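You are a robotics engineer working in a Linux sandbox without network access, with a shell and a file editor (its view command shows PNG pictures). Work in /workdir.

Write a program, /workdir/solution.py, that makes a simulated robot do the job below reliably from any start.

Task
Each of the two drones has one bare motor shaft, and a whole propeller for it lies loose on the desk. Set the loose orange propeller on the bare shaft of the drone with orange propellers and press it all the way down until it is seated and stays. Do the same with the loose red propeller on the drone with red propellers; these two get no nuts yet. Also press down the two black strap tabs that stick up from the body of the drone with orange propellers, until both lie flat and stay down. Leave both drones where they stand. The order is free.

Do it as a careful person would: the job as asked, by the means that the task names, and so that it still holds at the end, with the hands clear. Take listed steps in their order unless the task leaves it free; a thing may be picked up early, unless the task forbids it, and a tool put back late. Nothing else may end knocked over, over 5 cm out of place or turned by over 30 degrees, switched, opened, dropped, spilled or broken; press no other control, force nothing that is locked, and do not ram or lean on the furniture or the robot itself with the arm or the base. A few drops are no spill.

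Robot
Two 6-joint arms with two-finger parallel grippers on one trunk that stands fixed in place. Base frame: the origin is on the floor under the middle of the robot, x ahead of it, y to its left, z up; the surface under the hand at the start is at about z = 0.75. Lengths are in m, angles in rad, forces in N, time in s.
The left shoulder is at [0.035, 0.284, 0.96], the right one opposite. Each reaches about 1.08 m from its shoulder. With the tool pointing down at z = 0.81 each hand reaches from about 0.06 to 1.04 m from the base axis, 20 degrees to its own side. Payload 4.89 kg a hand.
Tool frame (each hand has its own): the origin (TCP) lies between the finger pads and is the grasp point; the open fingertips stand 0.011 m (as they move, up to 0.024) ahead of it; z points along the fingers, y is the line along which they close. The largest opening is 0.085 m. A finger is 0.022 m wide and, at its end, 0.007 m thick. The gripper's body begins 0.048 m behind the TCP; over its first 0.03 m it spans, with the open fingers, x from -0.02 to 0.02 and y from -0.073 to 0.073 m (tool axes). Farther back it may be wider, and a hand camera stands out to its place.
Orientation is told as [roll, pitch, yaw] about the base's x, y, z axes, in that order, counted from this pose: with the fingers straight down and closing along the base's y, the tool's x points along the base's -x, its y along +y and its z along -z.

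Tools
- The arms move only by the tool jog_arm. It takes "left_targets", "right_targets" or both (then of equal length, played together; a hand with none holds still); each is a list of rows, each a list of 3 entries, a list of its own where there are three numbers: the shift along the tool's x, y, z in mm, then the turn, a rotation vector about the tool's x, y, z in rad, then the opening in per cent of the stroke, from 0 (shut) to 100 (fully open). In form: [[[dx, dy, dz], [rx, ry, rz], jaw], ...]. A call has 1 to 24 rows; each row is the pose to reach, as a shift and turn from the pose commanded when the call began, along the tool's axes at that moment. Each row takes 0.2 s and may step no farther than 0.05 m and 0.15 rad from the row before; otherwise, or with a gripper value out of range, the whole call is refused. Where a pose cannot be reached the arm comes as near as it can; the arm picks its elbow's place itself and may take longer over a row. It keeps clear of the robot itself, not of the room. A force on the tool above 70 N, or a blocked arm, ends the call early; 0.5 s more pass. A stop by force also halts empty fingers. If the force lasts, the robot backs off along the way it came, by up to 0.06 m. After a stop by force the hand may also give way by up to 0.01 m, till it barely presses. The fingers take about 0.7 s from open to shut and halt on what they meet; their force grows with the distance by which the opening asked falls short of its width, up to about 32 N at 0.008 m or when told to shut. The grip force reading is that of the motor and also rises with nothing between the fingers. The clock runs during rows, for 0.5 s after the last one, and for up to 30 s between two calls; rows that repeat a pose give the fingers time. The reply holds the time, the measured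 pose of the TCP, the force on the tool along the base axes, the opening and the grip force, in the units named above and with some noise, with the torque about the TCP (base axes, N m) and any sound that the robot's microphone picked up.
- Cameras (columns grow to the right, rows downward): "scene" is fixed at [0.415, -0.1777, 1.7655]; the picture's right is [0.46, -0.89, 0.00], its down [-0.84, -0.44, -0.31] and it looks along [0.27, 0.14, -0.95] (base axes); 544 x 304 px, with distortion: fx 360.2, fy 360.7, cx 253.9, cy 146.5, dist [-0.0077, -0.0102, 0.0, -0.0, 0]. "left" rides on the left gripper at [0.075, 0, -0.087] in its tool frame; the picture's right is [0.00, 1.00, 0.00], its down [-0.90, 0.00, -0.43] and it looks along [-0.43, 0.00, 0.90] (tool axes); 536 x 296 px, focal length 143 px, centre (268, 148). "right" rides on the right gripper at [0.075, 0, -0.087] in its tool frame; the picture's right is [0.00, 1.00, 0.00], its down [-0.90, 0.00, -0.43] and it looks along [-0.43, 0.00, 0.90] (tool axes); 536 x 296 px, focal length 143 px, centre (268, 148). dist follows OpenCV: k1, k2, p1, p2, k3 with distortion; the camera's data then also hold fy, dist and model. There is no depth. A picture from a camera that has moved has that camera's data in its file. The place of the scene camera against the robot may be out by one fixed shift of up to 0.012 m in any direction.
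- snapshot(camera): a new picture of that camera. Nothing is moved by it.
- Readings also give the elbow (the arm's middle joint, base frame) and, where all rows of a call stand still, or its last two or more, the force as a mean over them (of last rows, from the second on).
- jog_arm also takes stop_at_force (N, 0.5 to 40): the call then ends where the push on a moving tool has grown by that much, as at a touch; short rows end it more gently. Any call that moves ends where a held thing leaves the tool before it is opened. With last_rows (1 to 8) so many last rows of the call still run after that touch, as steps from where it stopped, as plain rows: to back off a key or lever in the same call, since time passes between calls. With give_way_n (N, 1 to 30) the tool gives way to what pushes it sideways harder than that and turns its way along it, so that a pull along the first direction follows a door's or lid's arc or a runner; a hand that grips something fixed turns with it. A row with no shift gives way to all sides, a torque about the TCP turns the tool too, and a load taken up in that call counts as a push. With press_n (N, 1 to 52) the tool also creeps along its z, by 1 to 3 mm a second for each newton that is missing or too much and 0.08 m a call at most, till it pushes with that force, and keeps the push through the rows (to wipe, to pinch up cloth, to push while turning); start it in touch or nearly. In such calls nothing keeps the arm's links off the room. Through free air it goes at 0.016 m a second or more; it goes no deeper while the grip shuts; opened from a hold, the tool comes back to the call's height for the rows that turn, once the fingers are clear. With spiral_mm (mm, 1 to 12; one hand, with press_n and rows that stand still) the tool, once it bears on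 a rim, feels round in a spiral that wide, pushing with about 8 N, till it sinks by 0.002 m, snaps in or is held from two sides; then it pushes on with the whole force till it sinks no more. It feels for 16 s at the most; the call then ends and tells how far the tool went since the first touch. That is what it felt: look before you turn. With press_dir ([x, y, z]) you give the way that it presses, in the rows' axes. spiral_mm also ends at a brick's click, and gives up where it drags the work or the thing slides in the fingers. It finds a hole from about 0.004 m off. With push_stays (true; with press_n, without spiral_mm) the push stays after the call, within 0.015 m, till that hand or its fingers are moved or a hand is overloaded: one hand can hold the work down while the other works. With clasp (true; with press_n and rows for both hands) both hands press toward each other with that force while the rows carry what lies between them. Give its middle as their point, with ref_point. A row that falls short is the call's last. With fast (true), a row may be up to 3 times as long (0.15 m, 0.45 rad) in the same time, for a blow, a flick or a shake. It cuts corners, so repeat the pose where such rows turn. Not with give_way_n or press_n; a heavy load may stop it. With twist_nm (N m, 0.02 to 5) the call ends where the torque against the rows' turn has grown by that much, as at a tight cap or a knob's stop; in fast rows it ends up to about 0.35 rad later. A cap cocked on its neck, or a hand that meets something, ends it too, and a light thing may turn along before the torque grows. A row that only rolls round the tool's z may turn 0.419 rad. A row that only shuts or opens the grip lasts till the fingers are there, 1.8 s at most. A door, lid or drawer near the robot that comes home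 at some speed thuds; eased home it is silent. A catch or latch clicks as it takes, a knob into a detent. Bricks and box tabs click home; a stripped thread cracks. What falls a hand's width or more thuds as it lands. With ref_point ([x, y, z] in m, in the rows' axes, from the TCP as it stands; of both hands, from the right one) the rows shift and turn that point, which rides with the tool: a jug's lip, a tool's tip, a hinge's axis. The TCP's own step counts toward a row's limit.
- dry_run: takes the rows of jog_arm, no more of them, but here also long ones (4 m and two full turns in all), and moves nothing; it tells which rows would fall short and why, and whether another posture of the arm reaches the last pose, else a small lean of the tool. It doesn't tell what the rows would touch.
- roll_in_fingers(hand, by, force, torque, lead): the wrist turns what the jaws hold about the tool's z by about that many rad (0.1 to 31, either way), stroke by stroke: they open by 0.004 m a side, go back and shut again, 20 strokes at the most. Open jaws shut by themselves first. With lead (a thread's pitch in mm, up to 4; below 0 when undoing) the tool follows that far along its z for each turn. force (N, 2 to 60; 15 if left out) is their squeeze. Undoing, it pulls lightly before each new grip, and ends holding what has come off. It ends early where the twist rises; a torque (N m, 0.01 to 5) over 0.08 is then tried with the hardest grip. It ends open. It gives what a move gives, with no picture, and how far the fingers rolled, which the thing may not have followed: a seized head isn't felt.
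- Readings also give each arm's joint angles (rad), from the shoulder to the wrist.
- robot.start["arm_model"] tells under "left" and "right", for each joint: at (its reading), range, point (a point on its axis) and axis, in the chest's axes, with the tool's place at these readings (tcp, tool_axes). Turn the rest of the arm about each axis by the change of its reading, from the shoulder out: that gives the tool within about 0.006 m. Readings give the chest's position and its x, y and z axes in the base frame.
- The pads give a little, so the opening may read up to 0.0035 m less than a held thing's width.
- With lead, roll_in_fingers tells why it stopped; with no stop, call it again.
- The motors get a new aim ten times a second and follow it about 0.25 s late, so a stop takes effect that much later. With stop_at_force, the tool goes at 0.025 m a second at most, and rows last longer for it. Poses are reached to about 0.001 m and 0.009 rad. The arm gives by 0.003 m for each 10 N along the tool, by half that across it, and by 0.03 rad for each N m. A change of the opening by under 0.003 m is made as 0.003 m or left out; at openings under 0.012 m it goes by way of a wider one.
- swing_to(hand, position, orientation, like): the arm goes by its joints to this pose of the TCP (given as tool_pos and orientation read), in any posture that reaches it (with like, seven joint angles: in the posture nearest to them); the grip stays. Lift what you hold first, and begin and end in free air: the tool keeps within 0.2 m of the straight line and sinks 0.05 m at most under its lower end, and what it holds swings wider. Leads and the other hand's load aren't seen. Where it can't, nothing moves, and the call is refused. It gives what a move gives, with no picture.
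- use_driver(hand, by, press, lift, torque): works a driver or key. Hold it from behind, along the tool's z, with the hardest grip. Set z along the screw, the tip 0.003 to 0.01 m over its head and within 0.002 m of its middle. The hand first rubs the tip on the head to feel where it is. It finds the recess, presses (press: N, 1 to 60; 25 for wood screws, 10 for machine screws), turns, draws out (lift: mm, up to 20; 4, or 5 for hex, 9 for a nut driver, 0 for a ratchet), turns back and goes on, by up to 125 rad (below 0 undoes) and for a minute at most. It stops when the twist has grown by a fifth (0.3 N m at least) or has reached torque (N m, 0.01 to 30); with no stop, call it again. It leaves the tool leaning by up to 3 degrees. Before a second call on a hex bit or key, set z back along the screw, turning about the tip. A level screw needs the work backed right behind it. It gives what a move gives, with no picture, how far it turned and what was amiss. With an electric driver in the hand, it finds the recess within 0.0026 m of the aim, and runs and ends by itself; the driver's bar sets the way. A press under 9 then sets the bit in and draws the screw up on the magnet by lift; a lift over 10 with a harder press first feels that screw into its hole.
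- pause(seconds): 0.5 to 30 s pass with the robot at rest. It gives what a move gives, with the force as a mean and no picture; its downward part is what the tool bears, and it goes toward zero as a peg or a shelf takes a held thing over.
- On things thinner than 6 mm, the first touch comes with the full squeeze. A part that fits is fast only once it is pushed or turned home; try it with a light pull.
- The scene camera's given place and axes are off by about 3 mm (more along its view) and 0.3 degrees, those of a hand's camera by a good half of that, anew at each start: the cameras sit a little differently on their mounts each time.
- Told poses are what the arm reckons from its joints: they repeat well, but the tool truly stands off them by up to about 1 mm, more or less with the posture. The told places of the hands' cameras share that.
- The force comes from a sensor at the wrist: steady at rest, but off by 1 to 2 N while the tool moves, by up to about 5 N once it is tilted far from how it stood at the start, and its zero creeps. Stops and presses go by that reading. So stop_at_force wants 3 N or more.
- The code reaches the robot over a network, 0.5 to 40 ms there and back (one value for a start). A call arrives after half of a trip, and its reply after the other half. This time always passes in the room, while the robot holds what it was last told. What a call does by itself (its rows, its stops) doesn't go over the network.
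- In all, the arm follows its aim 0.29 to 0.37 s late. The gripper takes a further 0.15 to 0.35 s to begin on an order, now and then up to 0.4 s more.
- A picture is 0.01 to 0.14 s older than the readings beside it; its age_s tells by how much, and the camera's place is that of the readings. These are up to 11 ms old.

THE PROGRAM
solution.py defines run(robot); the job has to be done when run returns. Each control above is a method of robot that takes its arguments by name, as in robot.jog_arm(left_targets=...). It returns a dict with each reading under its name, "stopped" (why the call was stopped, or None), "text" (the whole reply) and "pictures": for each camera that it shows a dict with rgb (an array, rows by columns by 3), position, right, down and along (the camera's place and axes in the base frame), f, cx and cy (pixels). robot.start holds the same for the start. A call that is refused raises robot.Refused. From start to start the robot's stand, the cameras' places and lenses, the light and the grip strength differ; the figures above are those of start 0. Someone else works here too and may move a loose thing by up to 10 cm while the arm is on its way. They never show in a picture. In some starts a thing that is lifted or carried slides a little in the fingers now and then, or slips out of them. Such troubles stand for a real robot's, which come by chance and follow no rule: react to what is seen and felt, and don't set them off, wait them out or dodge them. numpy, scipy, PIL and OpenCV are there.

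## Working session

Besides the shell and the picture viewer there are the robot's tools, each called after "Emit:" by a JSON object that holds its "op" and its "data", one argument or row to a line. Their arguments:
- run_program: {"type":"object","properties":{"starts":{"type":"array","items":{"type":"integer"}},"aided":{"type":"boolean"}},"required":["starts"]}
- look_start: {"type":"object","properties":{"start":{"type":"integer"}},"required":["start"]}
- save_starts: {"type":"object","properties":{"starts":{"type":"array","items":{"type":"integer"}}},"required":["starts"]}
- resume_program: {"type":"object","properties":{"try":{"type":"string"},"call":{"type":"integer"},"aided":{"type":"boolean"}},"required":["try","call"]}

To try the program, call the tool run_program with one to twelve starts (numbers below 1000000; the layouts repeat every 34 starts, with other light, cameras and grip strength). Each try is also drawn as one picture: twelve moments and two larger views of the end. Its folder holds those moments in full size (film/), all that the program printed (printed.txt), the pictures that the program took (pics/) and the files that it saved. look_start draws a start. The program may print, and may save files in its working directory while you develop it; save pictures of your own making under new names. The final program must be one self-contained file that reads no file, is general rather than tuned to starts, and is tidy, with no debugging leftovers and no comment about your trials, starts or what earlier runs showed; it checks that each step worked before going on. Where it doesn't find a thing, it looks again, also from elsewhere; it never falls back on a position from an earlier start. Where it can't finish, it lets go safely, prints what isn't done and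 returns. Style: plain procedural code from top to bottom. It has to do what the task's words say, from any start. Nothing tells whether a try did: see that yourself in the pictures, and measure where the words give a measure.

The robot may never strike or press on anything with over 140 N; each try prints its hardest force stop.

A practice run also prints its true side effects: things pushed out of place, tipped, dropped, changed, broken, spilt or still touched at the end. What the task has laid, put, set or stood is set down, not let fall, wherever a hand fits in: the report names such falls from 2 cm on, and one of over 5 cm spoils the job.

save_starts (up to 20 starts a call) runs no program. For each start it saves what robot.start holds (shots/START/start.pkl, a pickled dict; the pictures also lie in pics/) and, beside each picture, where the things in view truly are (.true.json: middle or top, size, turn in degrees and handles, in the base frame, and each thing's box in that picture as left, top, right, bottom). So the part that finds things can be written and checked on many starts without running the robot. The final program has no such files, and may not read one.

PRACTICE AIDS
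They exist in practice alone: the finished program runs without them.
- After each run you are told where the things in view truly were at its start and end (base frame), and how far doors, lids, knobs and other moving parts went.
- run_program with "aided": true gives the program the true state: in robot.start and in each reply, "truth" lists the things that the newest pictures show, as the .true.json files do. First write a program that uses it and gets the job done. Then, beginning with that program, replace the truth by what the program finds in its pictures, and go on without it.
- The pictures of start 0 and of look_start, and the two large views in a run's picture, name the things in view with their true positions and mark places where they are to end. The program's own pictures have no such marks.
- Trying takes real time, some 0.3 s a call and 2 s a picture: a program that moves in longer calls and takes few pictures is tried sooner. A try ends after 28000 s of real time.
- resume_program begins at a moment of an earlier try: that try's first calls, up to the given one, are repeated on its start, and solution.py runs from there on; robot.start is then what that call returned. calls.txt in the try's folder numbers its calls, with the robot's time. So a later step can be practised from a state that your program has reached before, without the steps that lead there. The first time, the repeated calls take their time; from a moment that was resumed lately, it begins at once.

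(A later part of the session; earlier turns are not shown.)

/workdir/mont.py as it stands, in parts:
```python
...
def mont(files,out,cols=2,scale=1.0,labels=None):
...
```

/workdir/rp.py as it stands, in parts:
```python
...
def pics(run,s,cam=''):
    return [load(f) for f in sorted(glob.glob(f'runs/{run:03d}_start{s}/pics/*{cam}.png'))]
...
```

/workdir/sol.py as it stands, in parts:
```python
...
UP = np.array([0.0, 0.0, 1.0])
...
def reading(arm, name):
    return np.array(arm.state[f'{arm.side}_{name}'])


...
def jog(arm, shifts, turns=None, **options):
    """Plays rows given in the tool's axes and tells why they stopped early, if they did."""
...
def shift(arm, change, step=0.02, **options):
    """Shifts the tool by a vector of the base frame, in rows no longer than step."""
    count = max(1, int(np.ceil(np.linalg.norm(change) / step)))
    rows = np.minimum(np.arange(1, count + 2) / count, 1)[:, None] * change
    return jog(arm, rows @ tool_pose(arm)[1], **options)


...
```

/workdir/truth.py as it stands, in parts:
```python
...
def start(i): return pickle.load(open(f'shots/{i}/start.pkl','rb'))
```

```bash
cd /workdir && ls runs/033_start14 runs/033_start9; cat runs/033_start14/log.txt; cat runs/033_start14/calls.txt | tail -60 | cut -c1-200
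```

```text
runs/033_start14:
calls.txt
film
film.png
log.txt
pics
printed.txt
solution.py

runs/033_start9:
calls.txt
film
film.png
log.txt
pics
printed.txt
solution.py
  drone [ 0.8277 -0.128  -0.1633] [0.13 0.97 0.96 0.94]
  tab nose -20.943008
  tab tail -0.19792175
  drone [ 0.8197  0.1084 -0.1783] [0.85 0.14 0.73 0.93]
  tab nose 5.526268
  tab tail 47.17965
  pressed nose [ 0.8371 -0.1109  0.8417] True
  pressed tail [ 0.8731 -0.1637  0.8404] True
  drone [ 0.8284 -0.1265 -0.137 ] [0.13 0.88 0.92 0.92]
  tab nose 76.416214
  tab tail 93.85847
  drone [ 0.8281 -0.1264 -0.1483] [0.04 0.88 0.91 0.93]
  tab nose 85.99677
  tab tail 76.64609
  propeller orange [ 0.752925   -0.381425    0.50850536]
  shaft [ 747.8 -206.7  797.5] [0.2 0.1] 0.43 0.52
  hole [ 750.6 -380.5  756. ] [-2.3  0.9] 0.33 0.89
  hole [ 750.5 -380.6  757.1] [-0.1 -0.1] 0.39 0.91
  floor 0.7531347419411215
  held [2.2 2. ] 0.0136 18.2
    hand [180.05 266.91] 0.0136    bore [-0.78  0.2 ] 0.29 z 7.3
    hand [180.22 266.91] 0.0136    bore [0.44 0.27] 0.17 z 4.3
    hand [180.14 266.75] 0.0136    bore [-0.02  0.09] 0.4 z 2.7
  probe right depth 7.8 True
    hand [180.03 266.58] 0.0136    bore [ 0.47 -0.18] 0.43 z -7.8
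  press 20 corner -16.1 True 0.0132
  drone [ 0.819   0.1083 -0.182 ] [0.85 0.17 0.72 0.93]
  tab nose 12.148926
  tab tail 48.803955
  propeller red [0.770175   0.37855    0.81900804]
  shaft [766.2 208.6 797.5] [-0.2  0.2] 0.66 0.81
  floor 0.7495280820065884
  held [2.4 1.9] 0.0136 18.1
    hand [180.95 267.29] 0.0136    bore [0.04 0.44] 0.57 z 7.0
    hand [181.   267.28] 0.0136    bore [-0.02  0.44] 0.53 z 5.0
    hand [180.99 267.31] 0.0136    bore [-0.11 -0.51] 0.65 z 2.0
  probe left depth 4.9 False
    hand [180.93 267.28] 0.0136    bore [0.24 0.42] 0.5 z 6.5
    hand [180.98 267.23] 0.0136    bore [ 0.73 -0.16] 0.47 z 4.4
    hand [180.96 267.24] 0.0136    bore [-0.27 -0.11] 0.62 z 2.4
  probe left depth 5.1 False
    hand [181.18 267.51] 0.0136    bore [-0.31  0.64] 0.52 z -5.1
  press 20 corner -4.4 False 0.0136
  press 30 corner -6.4 False 0.0136
46 68.2 s snapshot
47 69.6 s jog_arm
48 71.4 s jog_arm
49 72.4 s jog_arm
50 72.4 s snapshot
51 73.5 s jog_arm
52 73.5 s snapshot
53 74.5 s jog_arm
54 74.5 s snapshot
55 77.0 s jog_arm
56 77.0 s snapshot
57 78.4 s jog_arm
58 81.1 s jog_arm
59 83.3 s jog_arm
60 84.3 s jog_arm
61 87.0 s jog_arm
62 90.3 s jog_arm
63 90.3 s snapshot
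64 91.3 s jog_arm
65 91.3 s snapshot
66 92.3 s jog_arm
67 92.3 s snapshot
68 94.0 s jog_arm
69 94.0 s snapshot
70 96.6 s jog_arm
71 97.8 s jog_arm
72 97.9 s snapshot
73 99.8 s jog_arm
74 101.6 s jog_arm
75 106.2 s jog_arm
76 106.2 s snapshot
77 109.3 s jog_arm
78 109.3 s snapshot
79 111.5 s jog_arm
80 113.7 s jog_arm
81 115.0 s jog_arm
82 115.0 s snapshot
83 116.6 s jog_arm
84 118.4 s jog_arm
85 119.4 s jog_arm
86 119.5 s snapshot
87 120.5 s jog_arm
88 120.5 s snapshot
89 121.5 s jog_arm
90 121.5 s snapshot
91 123.8 s jog_arm
92 125.9 s jog_arm
93 125.9 s snapshot
94 126.9 s jog_arm
95 126.9 s snapshot
96 128.0 s jog_arm
97 128.0 s snapshot
98 130.4 s jog_arm
99 130.4 s snapshot
100 131.9 s jog_arm
101 133.3 s jog_arm
102 136.2 s jog_arm
103 138.2 s jog_arm
104 139.2 s jog_arm
105 141.8 s jog_arm
```

```bash
cd /workdir && cat dev.py mk.sh rp.py mont.py; cat runs/033_start9/log.txt | tail -50
```

```text
import pickle
np.set_printoptions(precision=2, suppress=True)
K = {}
def look(arm):
    r = arm.robot.snapshot(camera=arm.side)
    for t in r.get('truth') or []: K[t['name']] = t
    return r['pictures'][arm.side]
def hole_in(picture, guess):
    red, green, _ = channels(picture)
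    return ring_centre(picture, [red - green], guess, 0.0048, 0.004)[0]
def setup(robot):
    T = {t['name']: t for t in robot.start['truth']}
    o = np.array(T['amber drone nose port motor']['centre']) - [0.745, -0.255, 0.776]
    arms = {side: SimpleNamespace(robot=robot, side=side, state=robot.start, opening=100.0, parked=False) for side in ('left', 'right')}
    jobs = [SimpleNamespace(arm=arms['right'], hub=o + [0.750, -0.431, 0.756], blade=np.radians(30), shaft=o + [0.745, -0.255, SHAFT_TIP], name='amber nose port propeller', pose=np.r_[o[:2] + [0.8253, -0.176], -0.162], floor=0.753),
            SimpleNamespace(arm=arms['left'], hub=o + [0.7695, 0.3295, 0.756], blade=np.radians(44), shaft=o + [0.7653, 0.1592, SHAFT_TIP], name='red nose starboard propeller', pose=np.r_[o[:2] + [0.8165, 0.059], -0.166], floor=0.750)]
    return arms, jobs
def tru(name):
    t = K.get(name, {}); return t.get('centre'), t.get('yaw'), t.get('tilt'), t.get('foot_top_z')
def top_view(arm, hub, yaw):
    p = look_down(arm, hub, DESK + CLOSE_RANGE, yaw, 0.0, 0.80)
    pose, score = propellers_at(p, level_grid(hub, 0.012, 0.012, 0.004).reshape(-1, 3), LOOSE_HEIGHT, 1)[0]
    return hole_in(p, at_height(pose, LOOSE_HEIGHT)), pose[2], tool_pose(arm)[1]
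def calibrate(arm, hub, yaws):
    A = []; b = []
    for yaw in yaws:
        rise_to(arm, 0.80); hub, ang, R = top_view(arm, hub, yaw); A.append(np.c_[np.eye(2), R[:2, :2]]); b.append(hub[:2])
    x, *_ = np.linalg.lstsq(np.vstack(A), np.hstack(b), rcond=None)
    return np.r_[x[2:], 0], hub
#!/bin/bash
# solution = sol.py without run() + experiment
python - "$1" <<'P'
import sys
s=open('/workdir/sol.py').read(); s=s[:s.index('def run(robot)')]
open('/workdir/solution.py','w').write(s+open('/workdir/dev.py').read()+open('/workdir/'+sys.argv[1]).read())
P
import json,glob,cv2,numpy as np
CAM=np.array([0.075,0,-0.087])
def load(f):
    d=json.load(open(f[:-4]+'.json')); d={k:(np.array(v) if isinstance(v,list) else v) for k,v in d.items()}
    d['rgb']=cv2.imread(f)[...,::-1].copy(); d['name']=f.split('/')[-1][:-4]
    if 'scene' not in f:
        y=d['right']; z=0.9026*d['along']-0.4303*d['down']; z/=np.linalg.norm(z); x=np.cross(y,z); d['R']=np.c_[x,y,z]; d['tcp']=d['position']-d['R']@CAM
    return d
def pics(run,s,cam=''):
    return [load(f) for f in sorted(glob.glob(f'runs/{run:03d}_start{s}/pics/*{cam}.png'))]
def handcrop(p,k=7):
    im=p['rgb'][138:186,244:292]
    return cv2.resize(im[...,::-1],None,fx=k,fy=k,interpolation=cv2.INTER_CUBIC)
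import cv2,sys,numpy as np
def mont(files,out,cols=2,scale=1.0,labels=None):
    ims=[]
    for i,f in enumerate(files):
        im=cv2.imread(f) if isinstance(f,str) else f
        im=cv2.resize(im,None,fx=scale,fy=scale,interpolation=cv2.INTER_CUBIC)
        if labels is not None: cv2.putText(im,str(labels[i]),(5,18),0,0.6,(0,255,255),2)
        ims.append(im)
    h=max(i.shape[0] for i in ims);w=max(i.shape[1] for i in ims)
    rows=(len(ims)+cols-1)//cols
    M=np.zeros((rows*h,cols*w,3),np.uint8)
    for i,im in enumerate(ims):
        M[i//cols*h:i//cols*h+im.shape[0],i%cols*w:i%cols*w+im.shape[1]]=im
    cv2.imwrite(out,M)
if __name__=='__main__':
    mont(sys.argv[4:],sys.argv[1],int(sys.argv[2]),float(sys.argv[3]),labels=[f.split('/')[-1] for f in sys.argv[4:]])
  tab tail 117.21901
  propeller orange [ 0.6994375  -0.327975    0.49600536]
  shaft [ 694.8 -152.4  797.5] [0.2 0. ] 0.39 0.9
  hole [ 699.8 -326.8  756. ] [0.4 1.2] 0.37 0.89
  hole [ 699.5 -327.1  756.7] [-0.3 -0.3] 0.39 0.9
  floor 0.7527346580993179
  held [-0.8  1.6] 0.0136 18.0
    hand [178.23 268.42] 0.0136    bore [-0.18  0.11] 0.35 z 6.7
    hand [178.25 268.41] 0.0136    bore [-0.13  0.18] 0.38 z 4.9
    hand [178.26 268.45] 0.0136    bore [0.73 0.07] 0.31 z 2.8
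  probe right depth 8.2 True
    hand [178.15 268.3 ] 0.0136    bore [ 0.02 -0.04] 0.46 z -8.2
  press 20 corner -16.2 True 0.0136
  drone [ 0.7701  0.1595 -0.1558] [0.81 0.26 0.78 0.9 ]
  tab nose 31.696686
  tab tail 33.48909
  propeller red [0.71935    0.4288     0.81275804]
  shaft [717.2 260.  797.5] [-0.1 -0. ] 0.67 0.91
  floor 0.7500891626888165
  held [3.3 1.9] 0.0136 17.4
  STOP stopped in row 6 (left hand): the held thing left the tool; the commanded pose is now the measured one [0.7196 0.2619 0.8362] 0.0108
  drone [ 0.7705  0.1595 -0.1558] [0.83 0.12 0.75 0.9 ]
  tab nose 31.253395
  tab tail 34.217033
  propeller red [0.7409375  0.2590375  1.79639242]
  shaft [717.1 260.7 797.5] [-0.4  0.5] 0.58 0.58
  drone [ 0.7699  0.1591 -0.1633] [0.81 0.25 0.76 0.9 ]
  tab nose 29.818474
  tab tail 43.42225
  propeller red [0.81355    0.0218625  1.27538706]
  shaft [717.1 260.2 797.5] [-0.1  0.1] 0.57 0.92
  hole [818.2  16.8 756. ] [ 4.6 -5. ] 0.03 0.09
  drone [ 0.77    0.1592 -0.1595] [0.8  0.18 0.79 0.89]
  tab nose 22.890724
  tab tail 31.81401
  propeller red [0.7430125 0.2927125 1.3962634]
  shaft [717.1 260.2 797.5] [-0.2  0.1] 0.57 0.9
  hole [733.8 288.7 756. ] [-9.2 -4. ] 0.12 0.24
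  drone [ 0.7701  0.1596 -0.1595] [0.81 0.18 0.73 0.9 ]
  tab nose 27.548943
  tab tail 37.176453
  propeller red [0.8140625  0.0186125  1.26913706]
  shaft [717.2 260.  797.5] [-0.2  0.1] 0.57 0.92
  hole [817.1  14.3 756. ] [ 3.1 -4.3] 0.16 0.24
  drone [ 0.7703  0.1587 -0.1558] [0.81 0.25 0.71 0.91]
  tab nose 17.465195
  tab tail 39.839127
  propeller red [0.8084625  0.0311875  1.26913706]
  shaft [717.  259.9 797.5] [-0.2  0.2] 0.56 0.91
  hole [801.7  21.8 756. ] [-6.8 -9.4] 0.02 0.08
```

```bash
cd /workdir && cat > dev.py <<'E'
import pickle
np.set_printoptions(precision=4, suppress=True)
K = {}
def look(arm):
    r = arm.robot.snapshot(camera=arm.side)
    for t in r.get('truth') or []: K[t['name']] = t
    return r['pictures'][arm.side]
def setup(robot):
    return {side: SimpleNamespace(robot=robot, side=side, state=robot.start, opening=100.0, parked=False) for side in ('left', 'right')}
def tru(name):
    t = K.get(name, {}); return t.get('centre'), t.get('yaw'), t.get('tilt'), t.get('foot_top_z')
RED = 'red nose starboard propeller'; AMBER = 'amber nose port propeller'
E
cat > e30.py <<'E'
def run(robot):
    arms = setup(robot); arm = arms['left']
    look(arm)
    print(K.get(RED))
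    print([k for k in K])
    for k in K:
        if 'motor' in k and 'red' in k: print(K[k])
E
./mk.sh e30.py
```

```text
(no output)
```

Emit:
{"op": "resume_program", "data": {
  "try": "033_start14",
  "call": 89,
  "aided": true
}}

```text
start 14: the program ran to its end; ended at 122 s after 1 calls; force stops 0; side effects: red drone prop1 is still touched; picture: runs/034_start14/film.png
truly, at the start (base frame, m): amber drone nose port motor middle [0.745, -0.205, 0.776], turned to -0.0 degrees (shut 0.0, open 360.0); red drone nose starboard motor middle [0.765, 0.209, 0.776], turned to 0.0 degrees (shut 0.0, open 360.0); amber drone nose strap tab middle [0.839, -0.075, 0.808], turned to 70.0 degrees (shut 0.0, open 70.0); amber drone tail strap tab middle [0.864, -0.201, 0.817], turned to 70.0 degrees (shut 0.0, open 70.0); red drone nose strap tab middle [0.827, 0.147, 0.796], turned to -0.0 degrees (shut 0.0, open 70.0); red nose starboard propeller middle [0.763, 0.371, 0.754], turned -90.0 degrees; red drone nose battery strap middle [0.822, 0.122, 0.79], slid to -0.0 (shut -0.003, open 0.003); tied strap bundle middle [0.881, 0.247, 0.77], turned -88.0 degrees; red tail starboard propeller middle [0.894, 0.199, 0.786], turned -90.0 degrees; red-propeller drone middle [0.817, 0.109, 0.777], turned -99.0 degrees; red drone tail starboard motor middle [0.897, 0.187, 0.776], turned to -0.3 degrees (shut 0.0, open 360.0); red drone tail battery strap middle [0.861, 0.09, 0.792], slid to -0.0 (shut -0.003, open 0.003); propeller nut middle [0.736, 0.031, 0.793], turned -89.0 degrees; red nose port propeller middle [0.74, 0.019, 0.786], turned -89.0 degrees; red drone tail strap tab middle [0.857, 0.065, 0.797], turned to -0.0 degrees (shut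 0.0, open 70.0); red drone nose port motor middle [0.736, 0.031, 0.775], turned to 0.3 degrees (shut 0.0, open 360.0)
truly, at the end (base frame, m): amber drone nose port motor middle [0.75, -0.208, 0.776], turned to -7.7 degrees (shut 0.0, open 360.0); red drone nose starboard motor middle [0.765, 0.209, 0.776], turned to 0.0 degrees (shut 0.0, open 360.0); amber drone nose strap tab middle [0.834, -0.105, 0.81], turned to -0.0 degrees (shut 0.0, open 70.0); amber drone tail strap tab middle [0.873, -0.164, 0.81], turned to -0.0 degrees (shut 0.0, open 70.0); red nose starboard propeller middle [0.764, 0.198, 0.804], turned -59.0 degrees; red drone nose strap tab middle [0.827, 0.147, 0.796], turned to -0.0 degrees (shut 0.0, open 70.0); red drone nose battery strap middle [0.822, 0.122, 0.79], slid to -0.0 (shut -0.003, open 0.003); red-propeller drone middle [0.816, 0.109, 0.777], turned -100.0 degrees; tied strap bundle middle [0.881, 0.247, 0.77], turned -88.0 degrees; red tail starboard propeller middle [0.895, 0.199, 0.786], turned -90.0 degrees; red drone tail starboard motor middle [0.898, 0.187, 0.776], turned to -0.3 degrees (shut 0.0, open 360.0); red drone tail battery strap middle [0.861, 0.09, 0.792], slid to -0.0 (shut -0.003, open 0.003); red drone tail strap tab middle [0.857, 0.065, 0.797], turned to -0.0 degrees (shut 0.0, open 70.0); red drone power wires middle [0.904, 0.093, 0.788], turned to -0.0 degrees (shut -10.0, open 10.0); red drone power socket middle [0.915, 0.099, 0.807], turned to 8.0 degrees (shut -15.0, open 45.0); propeller nut middle [0.735, 0.031, 0.793], turned -89.0 degrees
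truly, parts that move: amber drone nose port motor turns from 0 (shut) to 360 (open) degrees: -0 at the start, -7.7 to -0 on the way, -7.7 at the end; red drone nose starboard motor turns from 0 (shut) to 360 (open) degrees: 0 at the start, 0 to 0 on the way, 0 at the end; amber drone nose strap tab turns from 0 (shut) to 70 (open) degrees: 70 at the start, -0 to 70 on the way, -0 at the end; amber drone tail strap tab turns from 0 (shut) to 70 (open) degrees: 70 at the start, -0 to 70 on the way, -0 at the end; red drone nose strap tab turns from 0 (shut) to 70 (open) degrees: -0 at the start, -0 to -0 on the way, -0 at the end; red drone nose battery strap slides from -3 (shut) to 3 (open) mm: -0 at the start, -0 to -0 on the way, -0 at the end; red drone tail starboard motor turns from 0 (shut) to 360 (open) degrees: -0.3 at the start, -0.3 to -0.3 on the way, -0.3 at the end; red drone tail battery strap slides from -3 (shut) to 3 (open) mm: -0 at the start, -0 to -0 on the way, -0 at the end
{'name': 'red nose starboard propeller', 'centre': [0.764, 0.198, 0.804], 'size': [0.107, 0.109, 0.008], 'yaw': -59.0, 'tilt': 1, 'foot_top_z': [0.799, 0.81]}
['amber drone nose port motor', 'red drone nose starboard motor', 'amber drone nose strap tab', 'amber drone tail strap tab', 'red nose starboard propeller', 'red drone nose strap tab', 'red drone nose battery strap', 'red-propeller drone', 'tied strap bundle', 'red tail starboard propeller', 'red drone tail starboard motor', 'red drone tail battery strap', 'red drone tail strap tab', 'red drone power wires', 'red drone power socket', 'propeller nut']
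{'name': 'red drone nose starboard motor', 'centre': [0.765, 0.209, 0.776], 'moves': 'turns', 'axis': [0.0, 0.0, 1.0], 'pivot': [0.765, 0.209, 0.755], 'now': 0.0, 'shut_open': [0.0, 360.0]}
{'name': 'red drone tail starboard motor', 'centre': [0.898, 0.187, 0.776], 'moves': 'turns', 'axis': [0.0, 0.0, 1.0], 'pivot': [0.898, 0.187, 0.755], 'now': -0.3, 'shut_open': [0.0, 360.0]}
```

```bash
cd /workdir && cat > e30.py <<'E'
def run(robot):
    arms = setup(robot); arm = arms['left']; arm.opening = 13.0
    print(robot.start['text'][:900])
    p = look(arm)
    print(K.get(RED), reading(arm, 'tool_pos'), reading(arm, 'force'))
    for k in K:
        if 'red-prop' in k: print(K[k])
    for i in range(3):
        jog(arm, np.zeros((3, 3)))
        look(arm); print(tru(RED), reading(arm, 'tool_pos'), reading(arm, 'force'), reading(arm, 'ft_torque'))
        shift(arm, -0.0015 * UP)
E
./mk.sh e30.py
```

```text
(no output)
```

Emit:
{"op": "resume_program", "data": {
  "try": "033_start14",
  "call": 91,
  "aided": true
}}

```text
start 14: the program ran to its end; ended at 131 s after 10 calls; force stops 0; side effects: red drone prop1 is still touched; picture: runs/035_start14/film.png
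truly, at the start (base frame, m): amber drone nose port motor middle [0.745, -0.205, 0.776], turned to -0.0 degrees (shut 0.0, open 360.0); red drone nose starboard motor middle [0.765, 0.209, 0.776], turned to 0.0 degrees (shut 0.0, open 360.0); amber drone nose strap tab middle [0.839, -0.075, 0.808], turned to 70.0 degrees (shut 0.0, open 70.0); amber drone tail strap tab middle [0.864, -0.201, 0.817], turned to 70.0 degrees (shut 0.0, open 70.0); red drone nose strap tab middle [0.827, 0.147, 0.796], turned to -0.0 degrees (shut 0.0, open 70.0); red nose starboard propeller middle [0.763, 0.371, 0.754], turned -90.0 degrees; red drone nose battery strap middle [0.822, 0.122, 0.79], slid to -0.0 (shut -0.003, open 0.003); tied strap bundle middle [0.881, 0.247, 0.77], turned -88.0 degrees; red tail starboard propeller middle [0.894, 0.199, 0.786], turned -90.0 degrees; red-propeller drone middle [0.817, 0.109, 0.777], turned -99.0 degrees; red drone tail starboard motor middle [0.897, 0.187, 0.776], turned to -0.3 degrees (shut 0.0, open 360.0); red drone tail battery strap middle [0.861, 0.09, 0.792], slid to -0.0 (shut -0.003, open 0.003); propeller nut middle [0.736, 0.031, 0.793], turned -89.0 degrees; red nose port propeller middle [0.74, 0.019, 0.786], turned -89.0 degrees; red drone tail strap tab middle [0.857, 0.065, 0.797], turned to -0.0 degrees (shut 0.0, open 70.0); red drone nose port motor middle [0.736, 0.031, 0.775], turned to 0.3 degrees (shut 0.0, open 360.0)
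truly, at the end (base frame, m): amber drone nose port motor middle [0.75, -0.208, 0.776], turned to -7.7 degrees (shut 0.0, open 360.0); red drone nose starboard motor middle [0.766, 0.21, 0.772], turned to -17.3 degrees (shut 0.0, open 360.0); amber drone nose strap tab middle [0.834, -0.105, 0.81], turned to -0.0 degrees (shut 0.0, open 70.0); amber drone tail strap tab middle [0.873, -0.164, 0.81], turned to -0.0 degrees (shut 0.0, open 70.0); red nose starboard propeller middle [0.764, 0.197, 0.796], turned -59.0 degrees; red drone nose strap tab middle [0.825, 0.148, 0.796], turned to -0.0 degrees (shut 0.0, open 70.0); red drone nose battery strap middle [0.821, 0.123, 0.791], slid to -0.0 (shut -0.003, open 0.003); red-propeller drone middle [0.816, 0.11, 0.778], turned -100.0 degrees; tied strap bundle middle [0.881, 0.247, 0.77], turned -88.0 degrees; red tail starboard propeller middle [0.894, 0.199, 0.787], turned -91.0 degrees; red drone tail starboard motor middle [0.897, 0.187, 0.777], turned to -0.3 degrees (shut 0.0, open 360.0); red drone tail battery strap middle [0.86, 0.091, 0.795], slid to -0.0 (shut -0.003, open 0.003); red drone tail strap tab middle [0.855, 0.066, 0.801], turned to -0.0 degrees (shut 0.0, open 70.0); red drone power wires middle [0.902, 0.094, 0.792], turned to -0.0 degrees (shut -10.0, open 10.0); red drone power socket middle [0.913, 0.1, 0.812], turned to 8.0 degrees (shut -15.0, open 45.0); propeller nut middle [0.733, 0.033, 0.794], turned -90.0 degrees
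truly, parts that move: amber drone nose port motor turns from 0 (shut) to 360 (open) degrees: -0 at the start, -7.7 to -0 on the way, -7.7 at the end; red drone nose starboard motor turns from 0 (shut) to 360 (open) degrees: 0 at the start, -17.3 to 0 on the way, -17.3 at the end; amber drone nose strap tab turns from 0 (shut) to 70 (open) degrees: 70 at the start, -0 to 70 on the way, -0 at the end; amber drone tail strap tab turns from 0 (shut) to 70 (open) degrees: 70 at the start, -0 to 70 on the way, -0 at the end; red drone nose strap tab turns from 0 (shut) to 70 (open) degrees: -0 at the start, -0 to -0 on the way, -0 at the end; red drone nose battery strap slides from -3 (shut) to 3 (open) mm: -0 at the start, -0 to -0 on the way, -0 at the end; red drone tail starboard motor turns from 0 (shut) to 360 (open) degrees: -0.3 at the start, -0.3 to -0.3 on the way, -0.3 at the end; red drone tail battery strap slides from -3 (shut) to 3 (open) mm: -0 at the start, -0 to -0 on the way, -0 at the end
clock: 123.8
left_tool_pos: [0.7696, 0.2113, 0.8199]
left_orientation: [0.002, 0.684, 0.604]
left_force: [-0.8, -0.7, 2.9]
left_ft_torque: [0.13, -0.17, -0.01]
left_grip_width: 0.0136
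left_grip_force: 18.0
left_joint angles: [-0.014, 1.068, 0.0, 0.763, 1.234, 1.213, 0.478]
left_elbow: [0.433, 0.4179, 1.1649]
right_tool_pos: [0.5788, -0.4502, 1.0291]
right_orientation: [0.005, -0.002, -0.005]
right_force: [-0.4, 0.2, -0.5]
right_ft_torque: [-0.04, -0.07, 0.01]
right_grip_width: 0.0848
right_grip_force: 0.1
right_joint angles: [-0.321, 0.063, 0.0, 1.801, 1.864, 1.566, -0.318]
right_elbow: [0.0869, -0.4219, 1.384]
left joints allow a turn about the tool's z of: [3.491, -2.443]
chest position: [0.0001, -0.0001, 0.9601]
chest axes: [[1.0, 0.0, 0.0], [0.0, 1.0, 0.0], [0.0, 0.0, 1.0]]
stopped in row 9 (left hand): the force on the tool changed by as much as was asked; the commanded pose now lie
{'name': 'red nose starboard propeller', 'centre': [0.764, 0.197, 0.797], 'size': [0.107, 0.109, 0.008], 'yaw': -59.0, 'tilt': 1, 'foot_top_z': [0.792, 0.802]} [0.7696 0.2113 0.8199] [-0.8 -0.7  2.9]
{'name': 'red-propeller drone', 'centre': [0.816, 0.109, 0.778], 'size': [0.219, 0.175, 0.044], 'yaw': -100.0, 'tilt': 2, 'foot_top_z': [0.751, 0.805]}
([0.764, 0.197, 0.797], -59.0, 1, [0.792, 0.802]) [0.7696 0.2113 0.82  ] [-0.4 -1.3  2.6] [ 0.14 -0.15 -0.04]
([0.764, 0.197, 0.797], -59.0, 1, [0.792, 0.802]) [0.7697 0.2115 0.8196] [-0.7 -0.5  5.9] [ 0.13 -0.11 -0.02]
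([0.764, 0.198, 0.797], -59.0, 0, [0.792, 0.801]) [0.7699 0.2116 0.8194] [-1.  -1.1  9. ] [ 0.13 -0.1  -0.02]
```

```bash
cd /workdir && python - <<'E'
from rp import *; from mont import mont
P=pics(33,9,'left')
for i,p in enumerate(P): print(i,p['name'],np.round(p['position'],3))
sel=[p for p in P if p['position'][2]>1.0][-4:]
mont([p['rgb'][:200,130:410,::-1] for p in sel],'view/a.png',2,2.2,[p['name'] for p in sel])
E
```

```text
0 000_left [0.608 0.232 1.099]
1 012_left [0.734 0.176 1.05 ]
2 015_left [0.767 0.158 1.051]
3 074_left [0.771 0.159 1.05 ]
4 076_left [0.719 0.261 1.08 ]
5 080_left [0.719 0.261 0.947]
6 085_left [0.71  0.429 0.921]
7 087_left [0.712 0.43  0.891]
8 092_left [0.727 0.431 0.904]
9 102_left [0.77  0.161 1.051]
10 105_left [0.72  0.429 1.08 ]
11 108_left [0.719 0.26  0.948]
12 116_left [0.771 0.16  1.05 ]
13 118_left [0.742 0.26  1.081]
14 121_left [0.719 0.26  0.948]
15 126_left [0.748 0.179 1.012]
16 129_left [0.77  0.159 1.051]
17 131_left [0.79  0.091 1.064]
18 135_left [0.719 0.261 0.948]
19 140_left [0.743 0.303 0.921]
20 143_left [0.77  0.16  1.051]
21 145_left [0.744 0.293 1.08 ]
22 149_left [0.718 0.26  0.948]
23 153_left [0.78  0.08  1.007]
24 156_left [0.777 0.084 1.018]
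25 163_left [0.734 0.177 1.05 ]
26 166_left [0.767 0.158 1.051]
27 168_left [0.79  0.089 1.064]
28 175_left [0.781 0.2   1.081]
29 178_left [0.719 0.259 0.947]
30 182_left [0.748 0.179 1.012]
```

View /workdir/view/a.png

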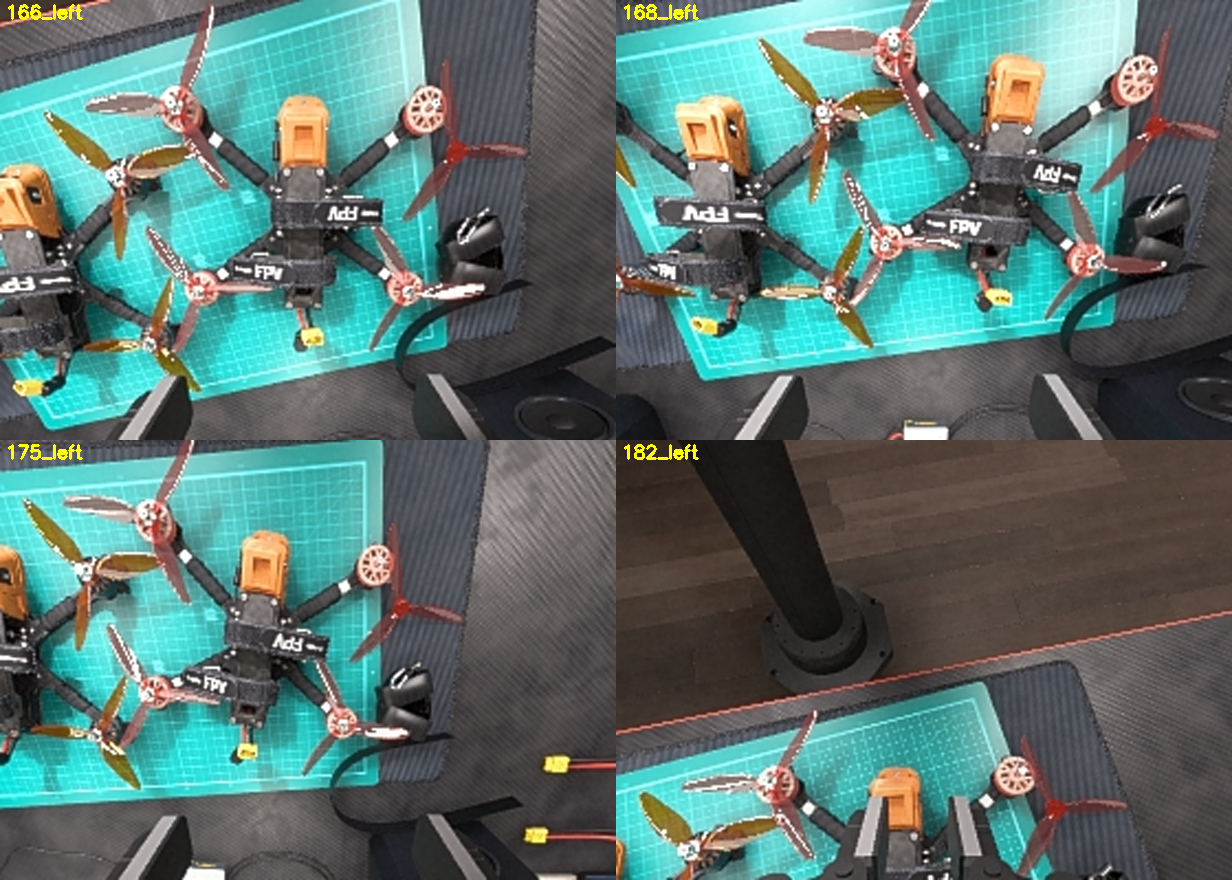

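```bash
cd /workdir && grep -h -E "held|press|probe" runs/033_start1[0-3]/log.txt; grep -h -E "held|STOP|press" runs/032_start*/log.txt
```

```text
  pressed nose [ 0.8332 -0.1114  0.842 ] True
  pressed tail [ 0.869  -0.1647  0.8413] True
  held [3.  1.7] 0.0135 18.2
  probe right depth 8.3 True
  press 20 corner -17.0 True 0.0133
  held [2.4 2. ] 0.0135 18.0
  probe left depth 1.8 False
  probe left depth 8.5 True
  press 20 corner -18.3 True 0.0135
  pressed nose [ 0.7815 -0.1117  0.8426] True
  pressed tail [ 0.8182 -0.1655  0.8398] True
  held [-1.4  2. ] 0.0133 16.0
  probe right depth 8.5 True
  press 20 corner -15.9 True 0.0133
  held [-1.1  2.1] 0.0136 16.0
  probe left depth 7.9 True
  press 20 corner -17.7 True 0.0136
  pressed nose [ 0.8316 -0.1612  0.8415] True
  pressed tail [ 0.8686 -0.214   0.8407] True
  held [0.6 1.9] 0.0136 18.0
  probe right depth 8.4 True
  press 20 corner -15.9 True 0.0136
  held [2.6 2.3] 0.0136 18.3
  probe left depth 2.0 False
  probe left depth 8.0 True
  press 20 corner -17.6 True 0.0136
  pressed nose [ 0.7878 -0.0592  0.8394] True
  pressed tail [ 0.8245 -0.1126  0.8422] True
  held [1.2 1.7] 0.0135 5.1
  probe right depth 8.2 True
  press 20 corner -19.8 True 0.0132
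  held [1.6 1.8] 0.0135 3.6
  probe left depth 8.4 True
  press 20 corner -21.2 True 0.0132grep: runs/032_start*/log.txt: No such file or directory
```

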